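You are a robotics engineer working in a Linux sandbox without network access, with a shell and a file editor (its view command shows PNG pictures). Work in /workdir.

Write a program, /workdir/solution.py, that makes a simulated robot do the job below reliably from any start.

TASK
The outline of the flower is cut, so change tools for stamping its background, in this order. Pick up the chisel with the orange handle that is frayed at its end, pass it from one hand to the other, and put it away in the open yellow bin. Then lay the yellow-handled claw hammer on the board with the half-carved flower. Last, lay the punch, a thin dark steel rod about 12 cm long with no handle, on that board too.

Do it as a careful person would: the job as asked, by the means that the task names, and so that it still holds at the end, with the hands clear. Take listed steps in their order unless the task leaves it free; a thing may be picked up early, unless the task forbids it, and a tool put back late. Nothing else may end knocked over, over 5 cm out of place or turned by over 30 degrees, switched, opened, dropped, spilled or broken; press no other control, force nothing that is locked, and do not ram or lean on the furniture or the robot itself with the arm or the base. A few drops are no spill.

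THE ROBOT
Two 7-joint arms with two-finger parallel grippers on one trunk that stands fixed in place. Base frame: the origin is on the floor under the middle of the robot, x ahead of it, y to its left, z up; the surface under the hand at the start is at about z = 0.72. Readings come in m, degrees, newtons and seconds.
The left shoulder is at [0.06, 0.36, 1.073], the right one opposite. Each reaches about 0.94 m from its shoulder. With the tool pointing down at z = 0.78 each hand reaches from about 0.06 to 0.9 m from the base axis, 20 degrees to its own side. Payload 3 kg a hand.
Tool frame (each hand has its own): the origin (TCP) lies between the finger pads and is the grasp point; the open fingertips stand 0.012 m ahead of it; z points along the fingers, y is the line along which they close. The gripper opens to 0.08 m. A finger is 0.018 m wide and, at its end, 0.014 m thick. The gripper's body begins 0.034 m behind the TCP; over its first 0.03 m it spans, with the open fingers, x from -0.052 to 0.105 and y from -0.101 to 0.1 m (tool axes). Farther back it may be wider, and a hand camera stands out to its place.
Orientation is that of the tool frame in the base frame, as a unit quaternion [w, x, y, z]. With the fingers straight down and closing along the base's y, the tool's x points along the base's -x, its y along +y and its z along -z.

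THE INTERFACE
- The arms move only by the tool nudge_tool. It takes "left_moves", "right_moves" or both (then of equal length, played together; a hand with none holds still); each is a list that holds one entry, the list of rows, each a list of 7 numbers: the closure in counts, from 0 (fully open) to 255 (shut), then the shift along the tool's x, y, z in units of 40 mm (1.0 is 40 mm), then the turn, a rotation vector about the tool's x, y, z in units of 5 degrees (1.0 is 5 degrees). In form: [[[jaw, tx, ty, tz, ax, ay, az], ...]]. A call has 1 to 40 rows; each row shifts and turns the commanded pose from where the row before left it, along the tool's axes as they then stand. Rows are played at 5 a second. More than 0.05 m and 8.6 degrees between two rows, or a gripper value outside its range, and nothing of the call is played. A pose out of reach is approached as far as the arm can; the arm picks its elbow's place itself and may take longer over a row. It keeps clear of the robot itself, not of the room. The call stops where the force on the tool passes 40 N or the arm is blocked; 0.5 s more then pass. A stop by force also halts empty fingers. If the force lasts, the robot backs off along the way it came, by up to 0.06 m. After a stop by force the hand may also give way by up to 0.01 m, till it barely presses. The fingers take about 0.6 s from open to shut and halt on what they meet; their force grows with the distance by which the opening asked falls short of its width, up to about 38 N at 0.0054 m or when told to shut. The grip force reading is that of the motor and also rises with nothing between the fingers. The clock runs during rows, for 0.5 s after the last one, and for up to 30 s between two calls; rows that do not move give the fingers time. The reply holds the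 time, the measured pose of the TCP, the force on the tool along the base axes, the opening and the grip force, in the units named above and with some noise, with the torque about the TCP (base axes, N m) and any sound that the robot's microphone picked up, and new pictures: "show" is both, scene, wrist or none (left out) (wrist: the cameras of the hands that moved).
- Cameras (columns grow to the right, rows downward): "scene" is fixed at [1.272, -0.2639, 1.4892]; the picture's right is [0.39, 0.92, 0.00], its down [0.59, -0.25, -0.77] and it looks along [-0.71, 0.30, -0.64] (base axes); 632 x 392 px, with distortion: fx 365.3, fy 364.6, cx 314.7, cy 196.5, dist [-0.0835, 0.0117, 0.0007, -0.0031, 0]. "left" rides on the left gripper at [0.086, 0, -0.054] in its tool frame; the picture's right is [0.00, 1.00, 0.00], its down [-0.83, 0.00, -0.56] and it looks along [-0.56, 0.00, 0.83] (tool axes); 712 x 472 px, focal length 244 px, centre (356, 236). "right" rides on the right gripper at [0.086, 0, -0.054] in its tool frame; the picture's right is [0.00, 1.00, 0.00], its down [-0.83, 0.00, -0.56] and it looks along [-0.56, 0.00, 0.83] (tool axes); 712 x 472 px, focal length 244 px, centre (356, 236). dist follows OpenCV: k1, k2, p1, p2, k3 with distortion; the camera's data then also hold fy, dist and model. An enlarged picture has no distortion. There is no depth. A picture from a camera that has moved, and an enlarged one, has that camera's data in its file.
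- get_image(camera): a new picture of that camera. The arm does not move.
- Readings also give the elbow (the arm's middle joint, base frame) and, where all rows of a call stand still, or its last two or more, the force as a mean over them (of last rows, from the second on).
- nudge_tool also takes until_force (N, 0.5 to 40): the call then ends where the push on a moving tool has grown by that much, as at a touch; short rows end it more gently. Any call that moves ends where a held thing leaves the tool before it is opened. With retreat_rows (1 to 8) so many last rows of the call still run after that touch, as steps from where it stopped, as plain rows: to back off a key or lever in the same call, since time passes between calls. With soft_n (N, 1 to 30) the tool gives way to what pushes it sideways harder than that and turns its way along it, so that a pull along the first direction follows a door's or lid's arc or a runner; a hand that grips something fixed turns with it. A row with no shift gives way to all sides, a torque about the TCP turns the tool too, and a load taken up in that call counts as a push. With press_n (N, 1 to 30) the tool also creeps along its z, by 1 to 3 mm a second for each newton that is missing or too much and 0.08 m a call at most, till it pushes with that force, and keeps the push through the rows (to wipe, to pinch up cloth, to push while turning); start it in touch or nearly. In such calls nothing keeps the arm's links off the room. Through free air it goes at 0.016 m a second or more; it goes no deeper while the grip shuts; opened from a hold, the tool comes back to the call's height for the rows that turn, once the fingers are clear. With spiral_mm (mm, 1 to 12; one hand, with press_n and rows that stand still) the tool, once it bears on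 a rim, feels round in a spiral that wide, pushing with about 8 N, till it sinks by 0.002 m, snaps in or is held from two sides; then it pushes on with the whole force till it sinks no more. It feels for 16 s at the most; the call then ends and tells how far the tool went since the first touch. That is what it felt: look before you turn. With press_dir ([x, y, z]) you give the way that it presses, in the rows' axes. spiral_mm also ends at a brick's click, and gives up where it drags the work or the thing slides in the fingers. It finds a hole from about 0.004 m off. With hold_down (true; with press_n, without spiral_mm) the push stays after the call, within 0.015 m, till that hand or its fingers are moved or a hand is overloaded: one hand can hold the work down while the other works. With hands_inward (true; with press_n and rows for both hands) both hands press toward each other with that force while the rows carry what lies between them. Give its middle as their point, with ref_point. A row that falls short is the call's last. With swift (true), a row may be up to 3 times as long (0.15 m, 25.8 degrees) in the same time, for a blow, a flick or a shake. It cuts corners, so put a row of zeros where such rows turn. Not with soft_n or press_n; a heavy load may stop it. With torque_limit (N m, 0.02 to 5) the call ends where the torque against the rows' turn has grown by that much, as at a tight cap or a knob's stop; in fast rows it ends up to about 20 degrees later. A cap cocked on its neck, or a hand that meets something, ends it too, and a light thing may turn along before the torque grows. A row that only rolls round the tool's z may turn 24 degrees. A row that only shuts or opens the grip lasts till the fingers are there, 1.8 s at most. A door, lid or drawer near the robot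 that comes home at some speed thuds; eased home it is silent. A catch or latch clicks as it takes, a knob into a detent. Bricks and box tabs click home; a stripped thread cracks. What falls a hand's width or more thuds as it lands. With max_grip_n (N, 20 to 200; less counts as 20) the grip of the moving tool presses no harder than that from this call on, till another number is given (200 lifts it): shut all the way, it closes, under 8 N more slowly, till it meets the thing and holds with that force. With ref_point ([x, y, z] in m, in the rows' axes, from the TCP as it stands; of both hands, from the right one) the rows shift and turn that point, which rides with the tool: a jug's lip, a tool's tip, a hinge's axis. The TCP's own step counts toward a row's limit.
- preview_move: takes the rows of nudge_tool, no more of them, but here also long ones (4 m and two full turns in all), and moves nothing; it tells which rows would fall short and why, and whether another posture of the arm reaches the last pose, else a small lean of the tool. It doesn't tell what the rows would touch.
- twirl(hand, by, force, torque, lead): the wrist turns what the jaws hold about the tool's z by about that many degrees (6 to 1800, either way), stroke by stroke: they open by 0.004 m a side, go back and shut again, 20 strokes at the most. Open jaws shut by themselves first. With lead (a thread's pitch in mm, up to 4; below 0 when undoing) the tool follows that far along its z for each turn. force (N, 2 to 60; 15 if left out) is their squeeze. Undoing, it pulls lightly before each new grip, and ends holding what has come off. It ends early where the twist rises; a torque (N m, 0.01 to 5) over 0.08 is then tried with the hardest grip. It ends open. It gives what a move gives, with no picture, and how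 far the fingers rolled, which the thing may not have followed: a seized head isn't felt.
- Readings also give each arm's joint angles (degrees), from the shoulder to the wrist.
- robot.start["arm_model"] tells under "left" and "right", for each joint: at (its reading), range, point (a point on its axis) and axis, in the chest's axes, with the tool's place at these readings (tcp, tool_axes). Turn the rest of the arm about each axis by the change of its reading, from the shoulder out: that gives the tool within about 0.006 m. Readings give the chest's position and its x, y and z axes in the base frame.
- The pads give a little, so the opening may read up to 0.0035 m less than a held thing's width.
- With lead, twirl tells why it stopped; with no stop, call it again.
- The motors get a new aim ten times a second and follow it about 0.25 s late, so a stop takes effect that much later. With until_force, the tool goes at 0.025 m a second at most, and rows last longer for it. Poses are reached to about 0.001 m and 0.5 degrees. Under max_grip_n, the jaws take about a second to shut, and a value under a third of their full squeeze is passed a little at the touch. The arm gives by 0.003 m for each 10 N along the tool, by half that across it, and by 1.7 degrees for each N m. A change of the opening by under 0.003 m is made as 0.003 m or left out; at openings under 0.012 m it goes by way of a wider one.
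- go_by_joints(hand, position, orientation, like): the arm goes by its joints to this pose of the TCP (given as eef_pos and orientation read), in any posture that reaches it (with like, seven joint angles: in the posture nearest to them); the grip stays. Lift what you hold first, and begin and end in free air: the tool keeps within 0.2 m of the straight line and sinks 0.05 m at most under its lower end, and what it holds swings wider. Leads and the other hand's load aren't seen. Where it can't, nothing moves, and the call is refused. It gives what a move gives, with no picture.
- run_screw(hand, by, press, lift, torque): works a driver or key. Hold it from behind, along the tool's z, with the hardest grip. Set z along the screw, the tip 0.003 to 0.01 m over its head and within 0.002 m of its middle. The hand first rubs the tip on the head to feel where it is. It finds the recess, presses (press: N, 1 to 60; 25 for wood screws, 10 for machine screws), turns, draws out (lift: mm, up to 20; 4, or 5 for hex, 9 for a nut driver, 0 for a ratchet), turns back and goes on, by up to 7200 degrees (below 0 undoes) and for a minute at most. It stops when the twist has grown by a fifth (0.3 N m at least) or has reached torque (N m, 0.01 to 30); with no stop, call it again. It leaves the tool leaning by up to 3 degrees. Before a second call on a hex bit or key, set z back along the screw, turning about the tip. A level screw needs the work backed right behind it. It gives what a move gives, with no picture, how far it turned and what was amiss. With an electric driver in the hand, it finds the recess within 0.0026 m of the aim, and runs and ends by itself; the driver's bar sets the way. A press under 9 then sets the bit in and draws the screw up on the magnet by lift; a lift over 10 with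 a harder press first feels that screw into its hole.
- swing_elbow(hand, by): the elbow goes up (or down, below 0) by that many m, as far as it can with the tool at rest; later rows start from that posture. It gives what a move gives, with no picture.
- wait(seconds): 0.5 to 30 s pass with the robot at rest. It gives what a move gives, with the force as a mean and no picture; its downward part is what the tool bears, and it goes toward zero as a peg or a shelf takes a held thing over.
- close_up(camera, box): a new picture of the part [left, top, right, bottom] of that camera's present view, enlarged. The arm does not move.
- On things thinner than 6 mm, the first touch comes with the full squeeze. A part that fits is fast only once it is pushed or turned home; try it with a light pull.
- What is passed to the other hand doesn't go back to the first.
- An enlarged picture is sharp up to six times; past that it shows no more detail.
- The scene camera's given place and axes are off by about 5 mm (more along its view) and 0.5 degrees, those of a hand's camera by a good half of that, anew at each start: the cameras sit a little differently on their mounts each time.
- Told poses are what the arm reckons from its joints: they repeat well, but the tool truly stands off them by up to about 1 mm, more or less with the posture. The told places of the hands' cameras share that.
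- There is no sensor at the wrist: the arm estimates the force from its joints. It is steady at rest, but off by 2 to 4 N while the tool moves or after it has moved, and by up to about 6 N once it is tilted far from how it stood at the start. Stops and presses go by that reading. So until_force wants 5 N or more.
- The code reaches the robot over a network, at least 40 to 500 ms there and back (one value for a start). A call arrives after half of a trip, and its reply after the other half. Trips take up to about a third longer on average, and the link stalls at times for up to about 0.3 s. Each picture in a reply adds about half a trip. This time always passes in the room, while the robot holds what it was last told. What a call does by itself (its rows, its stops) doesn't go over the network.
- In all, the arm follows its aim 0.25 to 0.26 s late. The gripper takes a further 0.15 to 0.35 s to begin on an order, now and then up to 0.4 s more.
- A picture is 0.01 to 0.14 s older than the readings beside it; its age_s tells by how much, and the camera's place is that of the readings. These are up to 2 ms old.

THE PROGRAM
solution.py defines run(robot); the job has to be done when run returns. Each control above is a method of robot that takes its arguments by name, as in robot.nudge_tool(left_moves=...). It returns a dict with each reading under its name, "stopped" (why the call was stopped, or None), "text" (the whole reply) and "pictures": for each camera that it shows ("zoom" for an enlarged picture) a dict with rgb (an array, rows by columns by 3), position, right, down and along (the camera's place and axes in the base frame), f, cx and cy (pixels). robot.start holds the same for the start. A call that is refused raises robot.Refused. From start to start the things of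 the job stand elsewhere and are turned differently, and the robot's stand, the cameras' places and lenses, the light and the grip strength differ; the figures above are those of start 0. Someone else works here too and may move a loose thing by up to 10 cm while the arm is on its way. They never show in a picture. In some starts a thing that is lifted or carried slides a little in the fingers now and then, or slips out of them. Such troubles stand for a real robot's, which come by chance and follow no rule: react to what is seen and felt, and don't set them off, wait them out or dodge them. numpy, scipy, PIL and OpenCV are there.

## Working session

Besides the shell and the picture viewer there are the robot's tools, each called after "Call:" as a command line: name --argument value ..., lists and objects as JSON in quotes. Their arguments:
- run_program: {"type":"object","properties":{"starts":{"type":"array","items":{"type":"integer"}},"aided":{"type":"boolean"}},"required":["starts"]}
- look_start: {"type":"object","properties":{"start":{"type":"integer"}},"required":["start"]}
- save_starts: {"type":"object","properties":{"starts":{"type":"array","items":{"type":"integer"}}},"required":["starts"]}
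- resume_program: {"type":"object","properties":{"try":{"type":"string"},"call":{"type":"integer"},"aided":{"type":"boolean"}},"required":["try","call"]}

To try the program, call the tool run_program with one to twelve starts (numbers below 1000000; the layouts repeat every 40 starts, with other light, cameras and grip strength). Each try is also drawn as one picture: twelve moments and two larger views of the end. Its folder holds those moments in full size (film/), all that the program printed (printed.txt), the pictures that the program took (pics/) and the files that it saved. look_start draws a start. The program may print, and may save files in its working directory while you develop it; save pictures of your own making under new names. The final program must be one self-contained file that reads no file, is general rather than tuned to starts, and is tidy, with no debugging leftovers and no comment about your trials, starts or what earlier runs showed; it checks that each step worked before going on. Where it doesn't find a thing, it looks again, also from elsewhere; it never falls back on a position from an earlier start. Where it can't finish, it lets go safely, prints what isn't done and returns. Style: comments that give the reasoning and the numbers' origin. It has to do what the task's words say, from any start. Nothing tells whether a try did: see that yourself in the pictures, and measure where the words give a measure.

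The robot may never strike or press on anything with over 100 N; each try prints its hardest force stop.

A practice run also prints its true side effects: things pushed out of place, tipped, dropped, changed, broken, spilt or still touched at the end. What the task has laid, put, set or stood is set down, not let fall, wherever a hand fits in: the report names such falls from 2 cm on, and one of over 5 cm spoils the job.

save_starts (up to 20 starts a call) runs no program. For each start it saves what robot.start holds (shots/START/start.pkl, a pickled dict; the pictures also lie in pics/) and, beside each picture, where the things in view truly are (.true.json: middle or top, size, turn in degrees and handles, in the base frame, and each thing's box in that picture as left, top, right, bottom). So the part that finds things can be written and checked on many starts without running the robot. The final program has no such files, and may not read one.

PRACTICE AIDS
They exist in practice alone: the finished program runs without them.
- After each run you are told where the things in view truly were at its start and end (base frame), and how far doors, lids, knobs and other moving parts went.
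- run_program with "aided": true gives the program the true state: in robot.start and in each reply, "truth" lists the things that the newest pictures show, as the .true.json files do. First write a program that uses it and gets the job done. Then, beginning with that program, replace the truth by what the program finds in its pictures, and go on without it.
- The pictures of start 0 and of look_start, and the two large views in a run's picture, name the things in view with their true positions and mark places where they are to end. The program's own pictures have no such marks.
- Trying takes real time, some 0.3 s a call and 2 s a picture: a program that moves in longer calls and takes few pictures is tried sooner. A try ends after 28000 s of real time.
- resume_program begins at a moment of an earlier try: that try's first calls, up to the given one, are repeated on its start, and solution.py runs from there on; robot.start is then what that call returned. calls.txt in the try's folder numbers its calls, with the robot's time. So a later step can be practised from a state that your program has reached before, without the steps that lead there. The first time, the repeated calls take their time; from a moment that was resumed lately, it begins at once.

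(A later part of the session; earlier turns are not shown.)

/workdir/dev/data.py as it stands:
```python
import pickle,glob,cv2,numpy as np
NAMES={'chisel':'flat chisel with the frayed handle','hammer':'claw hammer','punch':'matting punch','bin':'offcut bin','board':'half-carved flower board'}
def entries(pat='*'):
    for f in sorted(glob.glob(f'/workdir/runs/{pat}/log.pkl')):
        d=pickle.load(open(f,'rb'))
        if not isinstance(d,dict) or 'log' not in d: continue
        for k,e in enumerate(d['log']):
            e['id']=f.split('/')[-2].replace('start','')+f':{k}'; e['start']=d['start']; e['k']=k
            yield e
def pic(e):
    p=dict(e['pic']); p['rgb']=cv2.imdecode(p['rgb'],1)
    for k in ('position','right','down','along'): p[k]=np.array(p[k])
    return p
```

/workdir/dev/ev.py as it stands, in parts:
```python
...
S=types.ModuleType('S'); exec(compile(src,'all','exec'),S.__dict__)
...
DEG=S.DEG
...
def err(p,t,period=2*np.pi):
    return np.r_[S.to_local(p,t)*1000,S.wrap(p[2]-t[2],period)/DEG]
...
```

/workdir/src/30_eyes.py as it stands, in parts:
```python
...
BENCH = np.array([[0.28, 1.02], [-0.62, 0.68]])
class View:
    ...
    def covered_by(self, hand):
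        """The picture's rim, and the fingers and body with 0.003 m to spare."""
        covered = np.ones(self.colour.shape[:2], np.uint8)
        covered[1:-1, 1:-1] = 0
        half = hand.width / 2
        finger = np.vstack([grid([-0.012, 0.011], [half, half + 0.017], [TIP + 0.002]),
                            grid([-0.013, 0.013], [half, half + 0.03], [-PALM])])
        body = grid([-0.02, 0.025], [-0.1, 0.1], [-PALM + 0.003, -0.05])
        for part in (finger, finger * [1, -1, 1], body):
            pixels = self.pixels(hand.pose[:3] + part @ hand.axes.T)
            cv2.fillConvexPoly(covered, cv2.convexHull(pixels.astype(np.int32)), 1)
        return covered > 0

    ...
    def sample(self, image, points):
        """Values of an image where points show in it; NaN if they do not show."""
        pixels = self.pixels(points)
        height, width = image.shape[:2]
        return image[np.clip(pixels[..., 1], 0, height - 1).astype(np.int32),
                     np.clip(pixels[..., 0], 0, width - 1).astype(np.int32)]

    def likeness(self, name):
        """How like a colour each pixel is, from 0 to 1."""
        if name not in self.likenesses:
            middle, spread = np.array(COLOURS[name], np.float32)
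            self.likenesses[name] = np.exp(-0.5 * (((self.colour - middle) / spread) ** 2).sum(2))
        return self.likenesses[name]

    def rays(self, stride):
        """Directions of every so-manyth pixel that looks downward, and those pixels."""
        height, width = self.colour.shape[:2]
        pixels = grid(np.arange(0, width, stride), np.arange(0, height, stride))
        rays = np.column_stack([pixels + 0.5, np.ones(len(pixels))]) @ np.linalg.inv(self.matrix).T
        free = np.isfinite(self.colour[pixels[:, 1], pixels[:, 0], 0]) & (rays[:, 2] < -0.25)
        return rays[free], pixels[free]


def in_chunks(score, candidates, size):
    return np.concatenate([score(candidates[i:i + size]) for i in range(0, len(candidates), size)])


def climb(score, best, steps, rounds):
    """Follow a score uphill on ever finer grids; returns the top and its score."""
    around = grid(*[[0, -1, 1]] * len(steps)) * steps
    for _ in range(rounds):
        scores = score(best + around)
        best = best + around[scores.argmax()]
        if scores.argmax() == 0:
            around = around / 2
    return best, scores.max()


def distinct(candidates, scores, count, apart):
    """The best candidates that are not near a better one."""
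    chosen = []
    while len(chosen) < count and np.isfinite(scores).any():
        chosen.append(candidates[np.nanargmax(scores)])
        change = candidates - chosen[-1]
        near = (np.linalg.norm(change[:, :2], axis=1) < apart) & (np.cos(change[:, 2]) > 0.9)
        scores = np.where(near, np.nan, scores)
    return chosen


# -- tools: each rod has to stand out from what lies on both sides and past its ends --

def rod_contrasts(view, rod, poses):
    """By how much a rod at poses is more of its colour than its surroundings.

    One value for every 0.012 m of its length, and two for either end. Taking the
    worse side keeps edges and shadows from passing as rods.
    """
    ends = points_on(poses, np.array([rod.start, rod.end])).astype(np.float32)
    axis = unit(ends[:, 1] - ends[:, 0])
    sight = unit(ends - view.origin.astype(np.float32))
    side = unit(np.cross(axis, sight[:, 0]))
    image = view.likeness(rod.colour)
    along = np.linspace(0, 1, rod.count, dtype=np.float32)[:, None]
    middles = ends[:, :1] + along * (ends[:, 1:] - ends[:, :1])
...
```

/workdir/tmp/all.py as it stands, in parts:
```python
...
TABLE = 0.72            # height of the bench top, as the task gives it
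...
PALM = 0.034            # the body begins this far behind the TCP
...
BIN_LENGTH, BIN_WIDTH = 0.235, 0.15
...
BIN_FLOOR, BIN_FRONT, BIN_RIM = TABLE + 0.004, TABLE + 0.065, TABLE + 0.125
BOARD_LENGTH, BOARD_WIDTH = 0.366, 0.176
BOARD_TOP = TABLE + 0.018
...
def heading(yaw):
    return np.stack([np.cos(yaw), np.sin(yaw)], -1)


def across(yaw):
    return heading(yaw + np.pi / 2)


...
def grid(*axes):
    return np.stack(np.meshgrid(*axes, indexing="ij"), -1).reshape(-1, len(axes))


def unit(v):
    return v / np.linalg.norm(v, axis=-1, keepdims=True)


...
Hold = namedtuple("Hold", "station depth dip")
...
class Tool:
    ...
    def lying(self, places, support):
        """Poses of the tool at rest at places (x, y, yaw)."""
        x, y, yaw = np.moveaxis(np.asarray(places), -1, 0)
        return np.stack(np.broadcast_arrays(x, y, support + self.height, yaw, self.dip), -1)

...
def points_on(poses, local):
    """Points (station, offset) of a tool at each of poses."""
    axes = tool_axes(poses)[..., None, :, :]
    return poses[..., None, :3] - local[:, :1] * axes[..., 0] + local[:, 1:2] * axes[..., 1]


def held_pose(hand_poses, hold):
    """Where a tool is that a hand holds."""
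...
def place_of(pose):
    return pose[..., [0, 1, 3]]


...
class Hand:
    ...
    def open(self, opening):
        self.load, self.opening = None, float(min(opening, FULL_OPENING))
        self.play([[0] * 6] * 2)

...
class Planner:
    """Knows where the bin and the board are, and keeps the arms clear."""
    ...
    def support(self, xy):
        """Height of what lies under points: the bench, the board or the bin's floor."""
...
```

View /workdir/tmp/a.png

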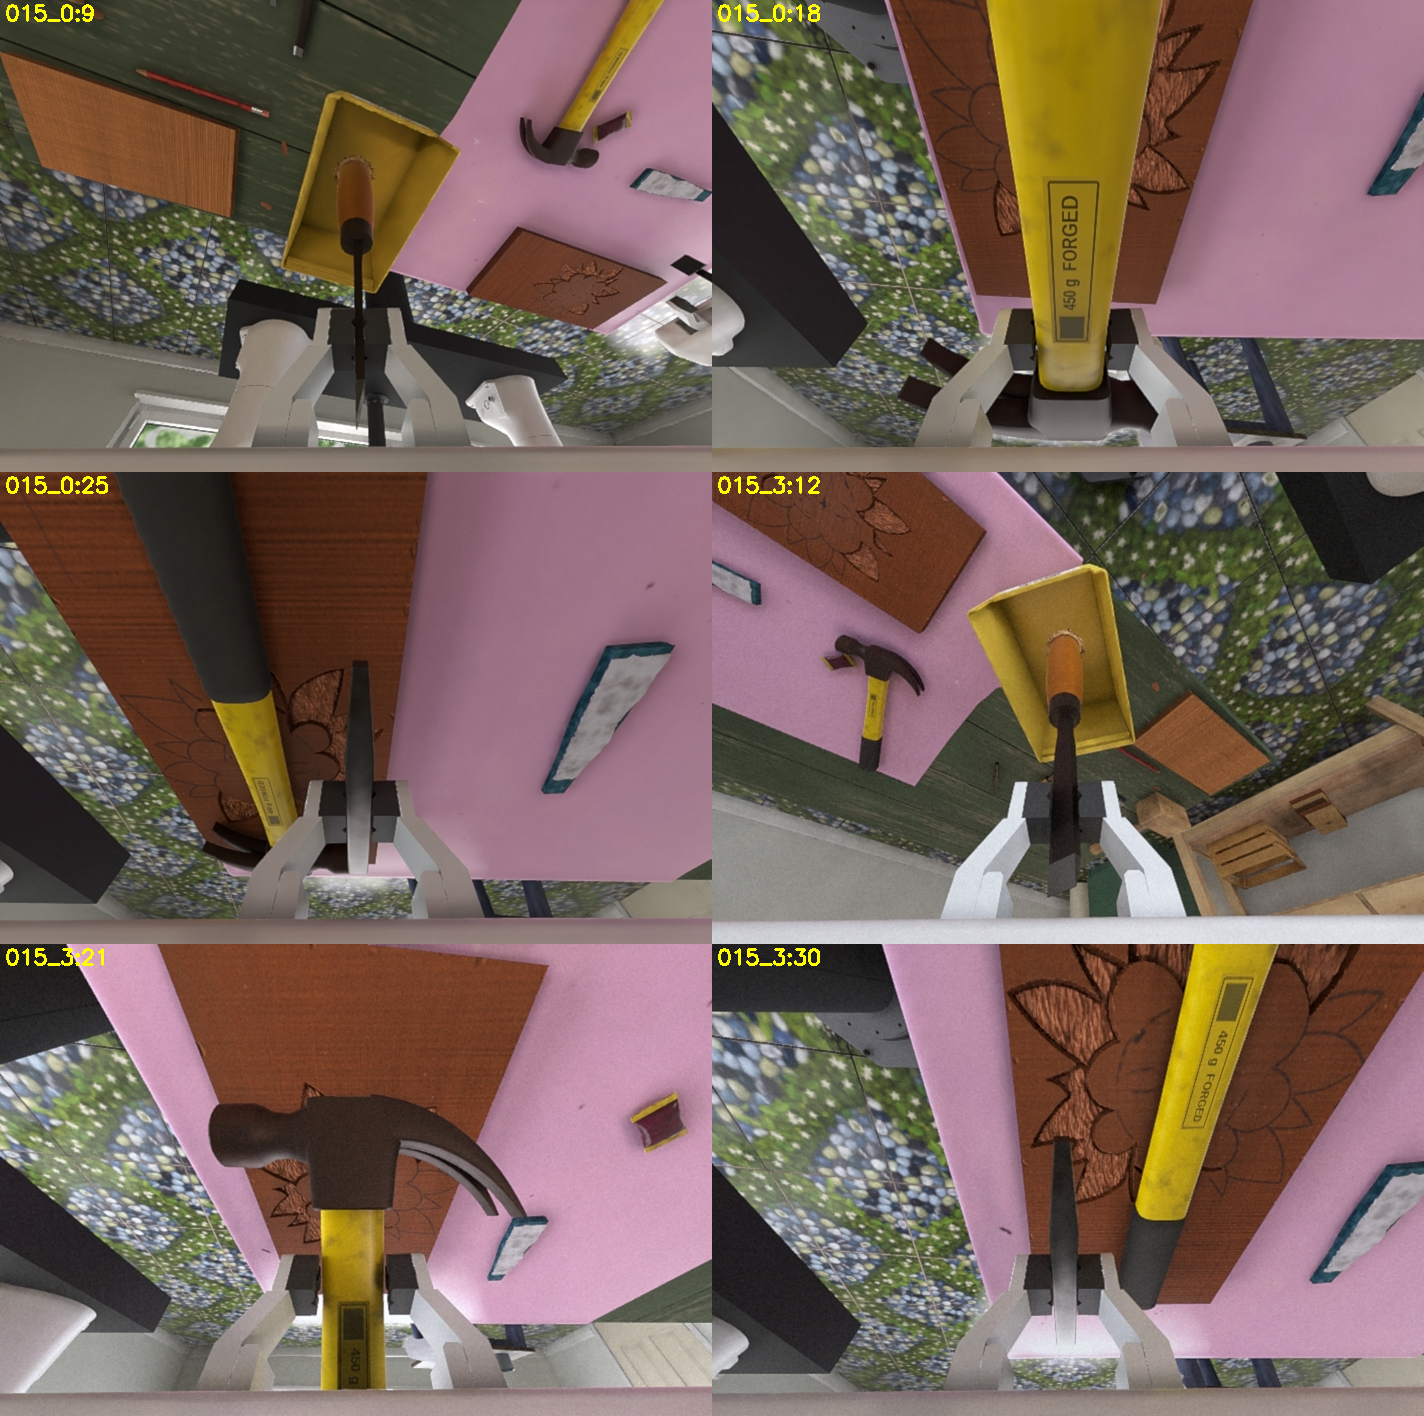

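```bash
cd /workdir && python3 - <<'E'
s=open('src/30_eyes.py').read()
head=s[:s.index('def in_chunks')]
head=head.replace("""        body = grid([-0.02, 0.025], [-0.1, 0.1], [-PALM + 0.003, -0.05])""","""        body = grid([-0.02, 0.025], [-0.1, 0.1], [-PALM, -0.05])""")
head=head.replace('''    def rays(self, stride):''','''    def share(self, name):
        """Whether each pixel counts as of a colour: fully so within 1.4 spreads."""
        return np.clip(4 * self.likeness(name) - 0.6, 0, 1)

    def rays(self, stride):''')
tail='''def in_chunks(score, candidates, size):
    return np.concatenate([score(candidates[i:i + size]) for i in range(0, len(candidates), size)])


def climb(score, best, steps, rounds):
    """Follow a score uphill on ever finer grids; returns the top and its score."""
    around = grid(*[[0, -1, 1]] * len(steps)) * steps
    for _ in range(rounds):
        scores = score(best + around)
        best = best + around[scores.argmax()]
        if scores.argmax() == 0:
            around = around / 2
    return best, scores.max()


def distinct(places, scores, count, apart):
    """The best places that are not near a better one of about their heading."""
    chosen = []
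    while len(chosen) < count and np.isfinite(scores).any():
        chosen.append(places[np.nanargmax(scores)])
        change = places - chosen[-1]
        near = (np.linalg.norm(change[:, :2], axis=1) < apart) & (np.cos(change[:, 2]) > 0.9)
        scores = np.where(near, np.nan, scores)
    return chosen


# -- the bin and the board: boxes whose outline has to cover just their colour --

Box = namedtuple("Box", "colour length width top low_wall hidden_by")
BIN = Box("bin", BIN_LENGTH, BIN_WIDTH, BIN_RIM, BIN_FRONT, ("orange", "steel"))
BOARD = Box("board", BOARD_LENGTH, BOARD_WIDTH, BOARD_TOP, None, ("yellow", "steel"))


def box_pixels(box, views, centre, stride):
    """Rays that come down within 0.3 m of a point: where they start, where they go,
    how far they are of the box's colour, and how far of one that cannot be a tool's."""
    parts = []
    for view in views:
        rays, pixels = view.rays(stride)
        spots = view.origin + rays * (((box.top + TABLE) / 2 - view.origin[2]) / rays[:, 2:])
        near = np.linalg.norm(spots[:, :2] - centre, axis=1) < 0.3
        own, *tools = (view.share(colour)[pixels[near, 1], pixels[near, 0]]
                       for colour in (box.colour, *box.hidden_by))
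        parts.append((np.tile(view.origin, (near.sum(), 1)), rays[near], own,
                      (1 - own) * (1 - np.max(tools, 0))))
    return [np.concatenate(part) for part in zip(*parts)]


def box_match(box, pixels, places):
    """Overlap over union of the box's outline at places and the pixels of its colour."""
    origins, rays, own, other = pixels
    at_top, at_foot = ((z - origins[:, 2]) / rays[:, 2] for z in (box.top, TABLE))
    spans = []
    for axis, size in ((heading(places[:, 2]), box.length), (across(places[:, 2]), box.width)):
        start = axis @ origins[:, :2].T - (axis * places[:, :2]).sum(1, keepdims=True)
        speed = axis @ rays[:, :2].T + 1e-9
        spans.append(((-size / 2 - start) / speed, (size / 2 - start) / speed))
    enters = np.maximum(np.minimum(*spans[0]), np.minimum(*spans[1]))
    leaves = np.minimum(np.maximum(*spans[0]), np.maximum(*spans[1]))
    hit = np.maximum(enters, at_top) < np.minimum(leaves, at_foot)
    if box.low_wall:
        # A ray that goes in at the top and out over the low wall meets nothing.
        at_wall = (box.low_wall - origins[:, 2]) / rays[:, 2]
        hit &= ~((enters < at_top) & (leaves == spans[0][1]) & (leaves < at_wall))
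    return hit @ own / (own.sum() + hit @ other + 1)


def fit_box(box, views, centre, old=None):
    """The best place for a box within about 0.12 m of a point, and its score.

    Where an end is out of view, a slight pull keeps it at its old place.
    """
    def score(pixels):
        return lambda places: box_match(box, pixels, places) - (
            0 if old is None else np.linalg.norm(places[:, :2] - old[:2], axis=1))
    shifts = np.linspace(-0.12, 0.12, 9)
    places = grid(centre[0] + shifts, centre[1] + shifts,
                  np.arange(0, 360 if box.low_wall else 180, 15) * DEG)
    coarse, fine = (score(box_pixels(box, views, centre, stride)) for stride in (12, 4))
    starts = distinct(places, in_chunks(coarse, places, 200), 3, 0.1) + [old] * (old is not None)
    return max((climb(fine, start, [0.015, 0.015, 0.1], 12) for start in starts),
               key=lambda fit: fit[1])


def find_box(box, views, old=None):
    """The place (x, y, yaw) of the bin or the board, or None; yaw points to the low wall."""
    if old is None:
        spots = grid(*(np.arange(low, high, 0.02) for low, high in BENCH), [box.top / 2 + TABLE / 2])
        seen = np.fmax.reduce([view.sample(view.share(box.colour), spots) for view in views])
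        near = np.linalg.norm(spots[:, None] - spots[seen > 0.5], axis=-1) < 0.1
        # The middles of the largest patches of its colour.
        centres = distinct(spots * [1, 1, 0], near.sum(1), 3, 0.2)
        fits = [fit_box(box, views, centre[:2]) for centre in centres]
    else:
        fits = [fit_box(box, views, old[:2], old)]
    place, score = max(fits, key=lambda fit: fit[1])
    # The uncarved blank is of the board's wood, but covers only 0.55 of its outline.
    return (place, score) if DEBUG else place if score > 0.7 else None


# -- tools: each rod has to stand out from what lies on both sides and past its ends --

def rod_contrasts(view, rod, poses):
    """By how much a rod at poses is more of its colour than its surroundings.

    One value for every 0.012 m of its length, and two for either end. Taking the
    worse side keeps edges and shadows from passing as rods, and the root makes a
    faint outline all round count for more than a strong piece.
    """
    ends = points_on(poses, np.array([rod.start, rod.end])).astype(np.float32)
    axis = unit(ends[:, 1] - ends[:, 0])
    sight = unit(ends - view.origin.astype(np.float32))
    side = unit(np.cross(axis, sight[:, 0]))
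    image = view.likeness(rod.colour)
    along = np.linspace(0, 1, rod.count, dtype=np.float32)[:, None]
    middles = ends[:, :1] + along * (ends[:, 1:] - ends[:, :1])
    radii = rod.radii[0] + along * (rod.radii[1] - rod.radii[0])
    offsets = radii * [-0.7, 0, 0.7, -1, -1, 1, 1] + [0, 0, 0, -0.0015, -0.004, 0.0015, 0.004]
    values = view.sample(image, middles[:, :, None] + offsets[..., None] * side[:, None, None])
    beside = np.fmax(values[..., 3:5].mean(-1), values[..., 5:].mean(-1))
    contrasts = [values[..., :3].mean(-1) - beside]
    for end, outward in ((0, -1), (1, 1)):
        offsets = outward * (rod.radii[end] + np.array([-0.002, -0.005, 0.002, 0.005]))
        onward = np.cross(sight[:, end], side)
        values = view.sample(image, ends[:, end, None] + offsets[:, None] * onward[:, None])
        contrasts.append(values[:, :2] - values[:, 2:])
    contrasts = np.hstack(contrasts)
    return np.sign(contrasts) * np.sqrt(np.abs(contrasts))


def tool_match(tool, views, poses):
    """Mean contrast of a tool at poses: 0.5 to 0.9 where it is, near 0 on bare ground.

    What is out of view counts as 0.2, neither for nor against.
    """
    contrasts = np.hstack([rod_contrasts(view, rod, poses)
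                           for view in views for rod in tool.rods if rod.colour])
    return np.nan_to_num(contrasts, nan=0.2).mean(1)


def key_contrasts(tool, view, pose):
    """Contrasts of the thirds and both ends of a tool's first rod; NaN where hidden."""
    contrasts = rod_contrasts(view, tool.rods[0], pose[None])[0]
    return np.array([part.mean() for part in (*np.array_split(contrasts[:-4], 3),
                                              contrasts[-4:-2], contrasts[-2:])])


def unlike(colours, others):
    """How much colours differ, from 0 to 1; shade counts for little."""
    return np.minimum(np.linalg.norm((colours - others) / [0.25, 0.3, 1.2], axis=-1), 1)


def has_handle(view, pose):
    """Whether something goes on from an end of the punch, as a blade's handle would."""
    local = grid([-0.09, -0.08, -0.07, 0.07, 0.08, 0.09], [0, -0.026, 0.026])
    middle, *sides = view.sample(view.colour, points_on(pose, local)).reshape(2, 3, 3, 3).transpose(2, 0, 1, 3)
    return np.nan_to_num(np.fmin(*(unlike(middle, side) for side in sides))).mean(1).max()


class Finder:
    """Fits the tools to views, lying on whatever the planner knows to be under them."""

    def __init__(self, support):
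        self.support = support

    def pose(self, tool, places):
        return tool.lying(places, self.support(places))

    def refine(self, tool, view, place):
        """The nearest best fit, and its score. Only a rod's ends tell how far it is
        along its axis, and only from near by, so that direction is tried out."""
        def score(places):
            return tool_match(tool, [view], self.pose(tool, places))
        place = climb(score, place, [0.004, 0.004, 0.04], 8)[0]
        slid = place + np.arange(-0.1, 0.1, 0.002)[:, None] * [*heading(place[2]), 0]
        place, best = climb(score, slid[score(slid).argmax()], [0.002, 0.002, 0.02], 10)
        return self.pose(tool, place), best

    def candidates(self, tool, view):
        """Fits of a tool within 0.35 m of the point under the camera, the best first."""
        key = tool.rods[0]
        image = view.likeness(key.colour)
        step = 0.8 * min(key.radii[0], 0.008)
        spots = grid(*(np.arange(max(low, at - 0.45), min(high, at + 0.45), step)
                       for at, (low, high) in zip(view.origin, BENCH)))
        points = np.column_stack([spots, self.support(spots) + tool.height])
        ring = 2 * key.radii[0] * np.column_stack([heading(np.arange(8) * 45 * DEG), np.zeros(8)])
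        stands_out = view.sample(image, points) - view.sample(image, points[:, None] + ring).mean(1)
        spots = spots[np.argsort(-np.nan_to_num(stands_out))[:800]]
        yaws = np.tile(np.arange(0, 360, 6) * DEG, len(spots))
        middles = np.repeat(spots, 60, 0) - (key.start[0] + key.end[0]) / 2 * heading(yaws)
        places = np.column_stack([middles, yaws])
        scores = in_chunks(lambda p: tool_match(tool, [view], self.pose(tool, p)), places, 4000)
        fits = [self.refine(tool, view, place) for place in distinct(places, scores, 10, 0.06)]
        return sorted(fits, key=lambda fit: -fit[1])

    def find_hold(self, hand, views):
        """How the load really sits in the hand, and the fit's score."""
        def score(holds):
            return tool_match(hand.load, views, held_pose(hand.pose, Hold(*holds.T)))
        holds = hand.hold + grid(np.linspace(-0.04, 0.04, 17), [-0.004, 0, 0.004], np.arange(-90, 91, 3) * DEG)
        hold, best = climb(score, holds[score(holds).argmax()], [0.003, 0.002, 0.03], 10)
        return Hold(*hold), best
DEBUG=True
'''
open('src/30_eyes.py','w').write(head+tail)
E
cat > tmp/e7.py <<'E'
import sys; sys.path.insert(0,'/workdir/dev')
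from ev import *
import collections
runs=collections.defaultdict(list)
for e in entries():
    if e['why']=='survey' and e['cam']!='scene': runs[e['id'].split(':')[0]].append(e)
for r,es in runs.items():
    V=[view(e) for e in es]; o=''
    for n,box in (('bin',S.BIN),('board',S.BOARD)):
        t=time.time(); p,s=S.find_box(box,V); o+=f" {n} {time.time()-t:.1f}s {s:.2f} {err(p,place(es[-1],n),2*np.pi if n=='bin' else np.pi).round(0)}"
    p,s=S.find_box(S.BOARD,V[:1])
    print(r,o,' left only: %.2f'%s,err(p,place(es[-1],'board'),np.pi).round(0))
for e in entries('01[45]*'):
    if e['cam']=='scene': continue
    hp=e['hands'][e['cam']=='right']['pose']
    for n,box,why in (('bin',S.BIN,'put_in_bin'),('board',S.BOARD,'lay')):
        b=place(e,n)
        if (e['why']==why and (n=='board' or hp[2]>1.0)) or (e['why']=='view' and np.linalg.norm(hp[:2]-b[:2])<0.1 and e['id'][:3]=='015'):
            v=view(e); o=''
            for d in ([0.003,0.002,0.02],[0.05,0,0.1],[0,0.06,0],[0,-0.06,0]):
                p,s=S.find_box(box,[v],b+d); o+=f" | {s:.2f} {err(p,b,2*np.pi if n=='bin' else np.pi).round(0)}"
            print(e['id'],e['why'],n,e['hands'][e['cam']=='right']['load'],o)
E
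cat > tmp/e8.py <<'E'
import sys; sys.path.insert(0,'/workdir/dev')
from ev import *
prev=None
for e in entries():
    if e['cam']=='scene': continue
    h=e['hands'][e['cam']=='right']
    if e['why']!='pick': continue
    plan=S.Planner([]); plan.bin=place(e,'bin'); plan.board=place(e,'board'); F=S.Finder(plan.support)
    n=h['load'] or min(('chisel','hammer','punch'),key=lambda n:np.linalg.norm(place(e,n)[:2]-h['pose'][:2]))
    if h['load'] and h['pose'][2]>0.78: continue
    tool=getattr(S,n.upper()); t=place(e,n); v=view(e)
    p,s=F.refine(tool,v,t+[0.003,-0.002,0.02])
    print(n,'held' if h['load'] else 'hover',e['id'],'%.2f'%s,err(S.place_of(p),t).round(0),S.key_contrasts(tool,v,p),'%.2f'%S.has_handle(v,p) if n=='punch' else '')
E
python3 tmp/e7.py > tmp/o1.txt & python3 tmp/e8.py | sort > tmp/o2.txt; wait; cat tmp/o1.txt tmp/o2.txt
```

```text
006_0  bin 0.7s 0.96 [-0.  1. -1.] board 0.6s 0.95 [-3.  0. -2.]  left only: 0.95 [-1.  3. -2.]
006_1  bin 1.6s 0.95 [-1. -2. -0.] board 0.9s 0.94 [-8.  4. -2.]  left only: 0.97 [-14.   7.  -2.]
006_2  bin 0.9s 0.95 [ 1. -2. -0.] board 0.7s 0.88 [ 5.  0. -1.]  left only: 0.79 [ 7.  0. -1.]
014_10  bin 0.8s 0.95 [ 3. -4.  1.] board 0.5s 0.92 [-1. -2. -1.]  left only: 0.89 [-3. -2. -1.]
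014_12  bin 0.6s 0.94 [ 4.  2. -0.] board 0.6s 0.89 [-2. -3. -1.]  left only: 0.85 [-1. -5. -1.]
014_13  bin 0.8s 0.96 [-3. -3.  0.] board 0.6s 0.90 [-3. -5. -1.]  left only: 0.86 [ 2. -5. -1.]
014_3  bin 0.8s 0.94 [0. 3. 1.] board 0.5s 0.93 [-4. -6. -1.]  left only: 0.91 [-10.  -8.  -2.]
014_4  bin 0.7s 0.93 [ 4.  4. -0.] board 0.6s 0.83 [-6. -1. -1.]  left only: 0.66 [-40.   4.  -2.]
014_7  bin 0.7s 0.95 [-1. -3.  1.] board 0.5s 0.92 [-4. -1. -0.]  left only: 0.89 [-7. -1. -0.]
015_0  bin 0.7s 0.96 [-0.  1. -1.] board 0.6s 0.95 [-5.  0. -2.]  left only: 0.95 [ 0.  2. -1.]
015_10  bin 0.8s 0.95 [ 4. -3.  1.] board 0.6s 0.93 [-4. -1. -1.]  left only: 0.91 [-4. -2. -1.]
015_12  bin 0.7s 0.94 [4. 3. 1.] board 0.6s 0.89 [-2. -3. -2.]  left only: 0.85 [-1. -5. -1.]
015_3  bin 0.8s 0.94 [-0.  3.  0.] board 0.6s 0.92 [-2. -6. -1.]  left only: 0.91 [-10.  -8.  -2.]
014_10:20 lay board hammer  | 0.05 [-0. -3. -1.] | 0.05 [-13. -48. -24.] | 0.03 [ 54. -15.  -5.] | 0.05 [-58.  16.  12.]
014_10:27 lay board punch  | 0.91 [ 1. -3. -2.] | 0.86 [ 3. -4. -0.] | 0.86 [ 2. -4. -2.] | 0.85 [ 1. -3. -2.]
014_10:32 lay board punch  | 0.90 [ 0. -2.  0.] | 0.85 [-9. -2. -0.] | 0.89 [52. -2.  0.] | 0.88 [-49.  -1.  -0.]
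014_10:33 lay board punch  | 0.89 [ 2. -2.  1.] | 0.84 [-5. -2.  1.] | 0.88 [54. -1.  1.] | 0.87 [-54.  -1.   0.]
014_10:34 lay board punch  | 0.88 [ 1. -1.  0.] | 0.84 [-11.  -2.   2.] | 0.88 [60. -2. -2.] | 0.86 [-42.   2.  -1.]
014_12:22 lay board hammer  | 0.76 [-5.  1. -1.] | 0.72 [-5.  1. -1.] | 0.71 [-6.  2. -0.] | 0.70 [-5.  1. -1.]
014_12:29 lay board punch  | 0.84 [-4.  0. -1.] | 0.79 [-38.   1.  -1.] | 0.85 [-60.   1.  -1.] | 0.82 [60. -1. -1.]
014_12:30 lay board punch  | 0.78 [-2. -0. -1.] | 0.73 [-25.  -0.  -1.] | 0.79 [-60.   1.  -1.] | 0.76 [60. -2. -1.]
014_12:31 lay board punch  | 0.77 [-4. -1. -1.] | 0.73 [-21.  -1.  -1.] | 0.78 [-61.  -0.  -1.] | 0.75 [58. -2. -1.]
014_13:17 lay board hammer  | 0.89 [-1. 10. -5.] | 0.86 [-2. 11. -5.] | 0.84 [-2. 10. -5.] | 0.84 [-1. 10. -5.]
014_13:24 lay board punch  | 0.90 [-3.  3.  1.] | 0.85 [-5.  2.  0.] | 0.90 [-60.   3.   1.] | 0.88 [60.  1. -0.]
014_3:19 lay board hammer  | 0.05 [ 2. -3. -3.] | 0.04 [ -1. -50. -25.] | 0.04 [60. -1. -2.] | 0.04 [-60.   1.  -3.]
014_3:26 lay board punch  | 0.92 [ 2.  1. -0.] | 0.87 [ 0.  2. -1.] | 0.93 [60.  1. -1.] | 0.89 [-28.   1.  -0.]
014_4:17 lay board hammer  | 0.72 [-2.  3. -1.] | 0.68 [-28.   4.  -1.] | 0.72 [-50.   2.  -0.] | 0.70 [58. -0. -2.]
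014_4:24 lay board punch  | 0.76 [-0.  1. -2.] | 0.71 [ 0.  1. -2.] | 0.70 [-1. -1. -3.] | 0.71 [ 1. -1. -3.]
014_7:40 lay board punch  | 0.95 [-6. -2. -1.] | 0.91 [-7. -2. -1.] | 0.90 [-7. -2. -1.] | 0.91 [-7. -1. -1.]
015_0:9 put_in_bin bin chisel  | 0.87 [-4.  0.  0.] | 0.78 [-4.  0.  0.] | 0.83 [-5.  0.  0.] | 0.78 [-4.  0.  0.]
015_0:13 view bin None  | 0.88 [1. 0. 0.] | 0.81 [1. 0. 0.] | 0.84 [1. 0. 0.] | 0.80 [ 1. -0.  0.]
015_0:18 lay board hammer  | 0.85 [-6.  0. -1.] | 0.80 [-3.  0. -1.] | 0.80 [-10.  -1.  -1.] | 0.83 [60. -1. -1.]
015_0:20 view board None  | 0.91 [-4.  2. -1.] | 0.87 [-4.  1. -1.] | 0.86 [-4.  1. -1.] | 0.85 [-4.  1. -1.]
015_0:25 lay board punch  | 0.90 [-2. -0. -1.] | 0.85 [-11.  -0.  -1.] | 0.92 [-62.   1.  -2.] | 0.88 [44. -1. -1.]
015_0:27 view board None  | 0.91 [-4.  2. -0.] | 0.86 [-4.  2. -0.] | 0.85 [-4.  1. -1.] | 0.84 [-3.  0. -1.]
015_10:9 put_in_bin bin chisel  | 0.92 [-2. -3.  1.] | 0.87 [-2. -3.  1.] | 0.86 [-2. -3.  1.] | 0.86 [-2. -3.  1.]
015_10:13 view bin None  | 0.90 [ 3. -2.  1.] | 0.85 [ 4. -2.  1.] | 0.85 [ 4. -3.  1.] | 0.85 [ 3. -2.  1.]
015_10:18 lay board hammer  | 0.02 [ 1. -3. -2.] | 0.02 [-13. -48. -23.] | 0.01 [ 58. -16.  -5.] | 0.02 [-58.  16.  12.]
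015_10:20 view board None  | 0.90 [-0. -0. -1.] | 0.85 [ 2.  0. -1.] | 0.84 [ 0. -0. -1.] | 0.85 [-2.  0. -1.]
015_10:25 lay board punch  | 0.92 [ 1. -3. -2.] | 0.87 [ 1. -5. -1.] | 0.86 [ 3. -4. -1.] | 0.85 [-1. -3. -2.]
015_10:27 view board None  | 0.94 [ 1. -1. -1.] | 0.89 [-1. -0. -1.] | 0.90 [60. -1. -1.] | 0.88 [-1. -0. -1.]
015_12:9 put_in_bin bin chisel  | 0.82 [-1.  2. -1.] | 0.78 [-0.  2. -0.] | 0.82 [-5.  3. -1.] | 0.77 [-5.  2. -0.]
015_12:13 view bin None  | 0.87 [ 1.  2. -1.] | 0.82 [ 1.  2. -1.] | 0.84 [ 1.  2. -1.] | 0.81 [ 1.  2. -1.]
015_12:18 lay board hammer  | 0.01 [-2.  3. -3.] | 0.00 [-1. 50. -2.] | 0.00 [-60.  -1.  60.] | 0.01 [60.  1. -4.]
015_12:20 view board None  | 0.92 [-5. -1. -2.] | 0.87 [-5. -1. -1.] | 0.87 [-6. -2. -2.] | 0.86 [-5. -1. -2.]
015_12:25 lay board punch  | 0.83 [-6. -1. -2.] | 0.78 [-56.   0.  -1.] | 0.85 [-61.   0.  -2.] | 0.81 [60. -3. -2.]
015_12:27 view board None  | 0.93 [-5. -0. -1.] | 0.88 [-5. -0. -1.] | 0.88 [-7. -0. -1.] | 0.87 [-5. -0. -1.]
015_3:12 put_in_bin bin chisel  | 0.92 [-7.  3.  0.] | 0.86 [-7.  5.  0.] | 0.87 [-8.  3.  0.] | 0.84 [-7.  4. -0.]
015_3:16 view bin None  | 0.89 [0. 3. 0.] | 0.83 [-0.  4.  1.] | 0.84 [0. 3. 0.] | 0.82 [2. 4. 0.]
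015_3:21 lay board hammer  | 0.85 [ 2.  1. -0.] | 0.80 [7. 1. 0.] | 0.86 [60.  1. -0.] | 0.81 [-7.  3. -1.]
015_3:23 view board None  | 0.91 [-4.  0. -0.] | 0.87 [-5. -0.  0.] | 0.86 [-4.  0. -0.] | 0.87 [-6.  1. -0.]
015_3:30 lay board punch  | 0.86 [ 6.  2. -1.] | 0.82 [12.  2. -1.] | 0.86 [60.  1. -1.] | 0.85 [-60.   2.  -0.]
015_3:32 view board None  | 0.92 [-3.  2. -1.] | 0.88 [-3.  3. -1.] | 0.86 [-3.  3. -1.] | 0.88 [-43.   3.  -1.]
chisel held 006_0:4 0.33 [ 9. -1. -0.] [ nan  nan 0.32 0.21  nan] 
chisel held 006_1:4 0.34 [19.  1. -1.] [ nan  nan 0.21 0.45  nan] 
chisel held 006_2:4 0.33 [-1. -3.  2.] [ nan  nan 0.54 0.14  nan] 
chisel held 014_10:4 0.27 [-3.  4.  3.] [  nan   nan  0.46 -0.02  0.49] 
chisel held 014_12:4 0.30 [15.  3. -1.] [ nan 0.46 0.35 0.08  nan] 
chisel held 014_13:4 0.31 [19. -7. -7.] [ nan 0.52 0.36 0.61  nan] 
chisel held 014_3:4 0.28 [23.  5.  3.] [ nan 0.51 0.41 0.08  nan] 
chisel held 014_4:4 0.26 [35.  7.  3.] [ nan 0.45 0.38 0.16  nan] 
chisel held 014_7:4 0.31 [19.  6.  3.] [ nan 0.46 0.37 0.02  nan] 
chisel held 014_7:7 0.21 [ 1. -7. -1.] [  nan   nan -0.38  0.02   nan] 
chisel held 015_0:4 0.41 [ 1. -7. -7.] [0.79  nan 0.5  0.88  nan] 
chisel held 015_10:4 0.37 [7. 3. 2.] [ nan  nan 0.6  0.92  nan] 
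chisel held 015_12:4 0.46 [6. 5. 0.] [ nan  nan 0.63 0.97  nan] 
chisel held 015_3:4 0.40 [5. 7. 3.] [ nan  nan 0.6  0.83  nan] 
chisel held 015_3:7 0.39 [ 7. -4. -2.] [ nan  nan 0.55 0.85  nan] 
chisel hover 006_0:3 0.63 [ 2. -1.  0.] [0.92 0.92 0.83 0.12 0.73] 
chisel hover 006_1:3 0.66 [ 5.  2. -0.] [0.92 0.89 0.75 0.97 0.27] 
chisel hover 006_2:3 0.64 [ 6. -1. -0.] [0.93 0.92 0.86 0.87 0.71] 
chisel hover 014_10:3 0.63 [1. 1. 0.] [0.86 0.9  0.9  0.51 0.7 ] 
chisel hover 014_12:3 0.66 [8. 4. 0.] [0.91 0.87 0.79 0.79 0.46] 
chisel hover 014_13:3 0.59 [ 9. -0.  0.] [0.89 0.92 0.8  0.95 0.49] 
chisel hover 014_3:3 0.66 [ 4.  0. -1.] [0.95 0.94 0.9  0.51 0.92] 
chisel hover 014_4:3 0.62 [ 5. -0. -0.] [0.9  0.91 0.87 0.34 0.95] 
chisel hover 014_7:25 0.50 [ 3. -4.  4.] [ 0.83  0.9   0.84  0.33 -0.  ] 
chisel hover 014_7:27 0.53 [-7. -5. -4.] [0.97 0.71 0.67 0.76 0.3 ] 
chisel hover 014_7:29 0.20 [-9.  7.  8.] [ 0.83 -0.2  -0.7   0.61  0.86] 
chisel hover 014_7:3 0.69 [ 1.  2. -0.] [0.88 0.9  0.9  0.88 0.98] 
chisel hover 014_7:31 0.51 [12. -7. -3.] [0.89 0.73 0.78 0.06 0.71] 
chisel hover 014_7:33 0.52 [12. -7. -3.] [ 0.9   0.75  0.77 -0.03  0.77] 
chisel hover 014_7:35 0.52 [-8. -6. -3.] [0.96 0.72 0.69 0.83 0.29] 
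chisel hover 014_7:6 0.70 [6. 0. 0.] [0.93 0.9  0.85 0.79 0.71] 
chisel hover 015_0:3 0.71 [ 2. -0. -0.] [0.94 0.92 0.86 0.87 0.66] 
chisel hover 015_10:3 0.66 [ 2. -0.  1.] [0.86 0.87 0.91 0.83 0.81] 
chisel hover 015_12:3 0.71 [2. 5. 0.] [0.9  0.9  0.87 0.85 0.95] 
chisel hover 015_3:3 0.70 [ 2. -0. -0.] [0.94 0.95 0.93 0.68 0.74] 
chisel hover 015_3:6 0.63 [5. 0. 1.] [0.88 0.9  0.87 0.74 0.95] 
hammer held 006_0:15 0.35 [ 3. -1.  1.] [ nan 0.81  nan 0.7   nan] 
hammer held 006_1:15 0.39 [12. -5. -2.] [ nan 0.87  nan 0.89  nan] 
hammer held 006_2:15 0.33 [ 8. -0.  1.] [  nan  0.58   nan -0.01   nan] 
hammer held 014_10:18 0.36 [30. -0.  0.] [0.79 0.74  nan 0.56  nan] 
hammer held 014_12:20 0.32 [4. 2. 5.] [  nan  0.6    nan -0.01   nan] 
hammer held 014_13:15 0.29 [ 3. -0.  2.] [ nan 0.48 0.48 0.01  nan] 
hammer held 014_3:17 0.34 [-0.  0.  2.] [ nan 0.87  nan 0.75  nan] 
hammer held 014_4:15 0.34 [ 6. -3.  1.] [ nan 0.81  nan 0.52  nan] 
hammer held 015_0:16 0.34 [15. -2.  1.] [ nan 0.83  nan 0.49  nan] 
hammer held 015_10:16 0.34 [11.  1. -0.] [ nan 0.82  nan 0.51  nan] 
hammer held 015_12:16 0.38 [ 4. -1. -3.] [ nan 0.85  nan 0.94  nan] 
hammer held 015_3:19 0.33 [11. -7.  3.] [nan nan 0.5 nan nan] 
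hammer hover 006_0:14 0.50 [-2. -1. -1.] [0.81 0.88  nan 0.86  nan] 
hammer hover 006_1:14 0.50 [ 5. -3.  0.] [0.82 0.85  nan 0.85  nan] 
hammer hover 006_2:14 0.54 [ 7. -2.  0.] [0.66 0.91 0.9  0.46 0.35] 
hammer hover 014_10:17 0.47 [-1. -1. -1.] [0.72 0.86 0.83 0.64 0.48] 
hammer hover 014_12:19 0.63 [ 5. -1. -0.] [0.8  0.93 0.96 0.44 0.67] 
hammer hover 014_13:14 0.63 [ 5. -1.  0.] [0.81 0.94 0.94 0.35 0.82] 
hammer hover 014_3:16 0.51 [-3.  3.  1.] [0.8  0.91 0.79 0.9   nan] 
hammer hover 014_4:14 0.47 [ 0. -2.  1.] [0.74 0.84  nan 0.74  nan] 
hammer hover 015_0:15 0.47 [-3. -1. -0.] [0.75 0.82  nan 0.77  nan] 
hammer hover 015_10:15 0.49 [-3.  1.  0.] [0.68 0.89 0.89 0.74 0.23] 
hammer hover 015_12:15 0.48 [-1.  0. -0.] [0.68 0.82  nan 0.8   nan] 
hammer hover 015_3:18 0.63 [ 9. -3.  0.] [0.85 0.94 0.97 0.39 0.91] 
punch held 006_0:21 0.46 [-1.  0. -2.] [ nan  nan 0.54 0.72 0.71] 0.12
punch held 006_1:21 0.62 [13. -3. -0.] [ nan 0.71 0.76 0.19 0.84] 0.02
punch held 006_1:24 0.63 [13. -3. -1.] [ nan 0.71 0.71 0.27 0.82] 0.02
punch held 006_1:28 0.49 [ 7. -2.  3.] [ nan  nan 0.57 0.82 0.71] 0.08
punch held 006_2:21 0.44 [-5. -4.  4.] [ nan  nan 0.77  nan 0.84] 0.05
punch held 006_2:24 0.44 [-4.  1. -2.] [ nan  nan 0.74 0.18 0.82] 0.08
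punch held 014_10:25 0.63 [-1.  2.  1.] [0.78 0.8   nan 0.8   nan] 0.00
punch held 014_10:30 0.52 [3. 2. 3.] [0.9   nan  nan 0.91 0.46] 0.07
punch held 014_12:27 0.55 [-10.  -0.   2.] [ nan 0.77  nan  nan 0.54] 0.00
punch held 014_13:22 0.42 [-2. -4.  3.] [ nan  nan 0.73  nan 0.82] 0.09
punch held 014_3:24 0.45 [-5.  2. -1.] [ nan  nan 0.76  nan 0.91] 0.14
punch held 014_4:22 0.60 [-1.  2. -0.] [0.81 0.63  nan 0.79 0.36] 0.00
punch held 014_7:38 0.31 [ 3. -3.  0.] [ nan  nan  nan  nan 0.82] 0.09
punch held 015_0:23 0.43 [-0. -1. -1.] [ nan  nan 0.55 0.7  0.71] 0.10
punch held 015_10:23 0.64 [-15.   2.   0.] [ nan 0.81  nan  nan 0.76] 0.00
punch held 015_12:23 0.59 [0. 0. 1.] [0.8  0.77  nan  nan 0.76] 0.00
punch held 015_3:28 0.46 [-2. -2.  3.] [ nan  nan 0.7  0.62 0.72] 0.15
punch hover 006_0:20 0.74 [-1. -1. -0.] [0.73 0.75 0.7  0.79 0.76] 0.12
punch hover 006_1:20 0.66 [ 2. -4. -3.] [0.71 0.65 0.48 0.82 0.71] 0.05
punch hover 006_1:23 0.66 [ 4. -2.  0.] [0.71 0.67 0.73 0.63 0.46] 0.06
punch hover 006_1:27 0.79 [2. 0. 0.] [0.89 0.79 0.74 0.93 0.55] 0.13
punch hover 006_2:20 0.75 [-3. -2. -0.] [0.78 0.82 0.81 0.46 0.77] 0.11
punch hover 006_2:23 0.75 [-1. -2. -1.] [0.79 0.77 0.78 0.47 0.88] 0.26
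punch hover 014_10:24 0.75 [-1.  3. -1.] [0.7  0.79 0.77 0.73 0.77] 0.24
punch hover 014_10:29 0.83 [ 0. -1. -0.] [0.92 0.81 0.72 0.95 0.72] 0.13
punch hover 014_12:26 0.71 [ 1. -0. -0.] [0.79 0.8  0.7   nan 0.87] 0.13
punch hover 014_13:21 0.57 [ 4. -5.  4.] [0.36 0.67 0.78 0.28 0.82] 0.23
punch hover 014_3:23 0.73 [-2. -0.  0.] [0.74 0.72 0.74 0.54 0.92] 0.28
punch hover 014_4:21 0.62 [1. 3. 0.] [0.73 0.63 0.47 0.66 0.57] 0.06
punch hover 014_7:37 0.60 [ 1. -1.  1.] [ nan 0.67 0.73  nan 0.8 ] 0.06
punch hover 015_0:22 0.74 [-1. -0. -0.] [0.72 0.75 0.67 0.84 0.77] 0.09
punch hover 015_10:22 0.77 [-2.  3. -0.] [0.72 0.79 0.78 0.81 0.77] 0.25
punch hover 015_12:22 0.70 [-1. -1. -0.] [0.83 0.82 0.69  nan 0.74] 0.16
punch hover 015_3:25 0.78 [-2.  1.  1.] [0.79 0.7  0.76 0.77 0.94] 0.26
punch hover 015_3:27 0.61 [-2.  0.  2.] [0.39 0.7  0.69 0.53 0.88] 0.14
```

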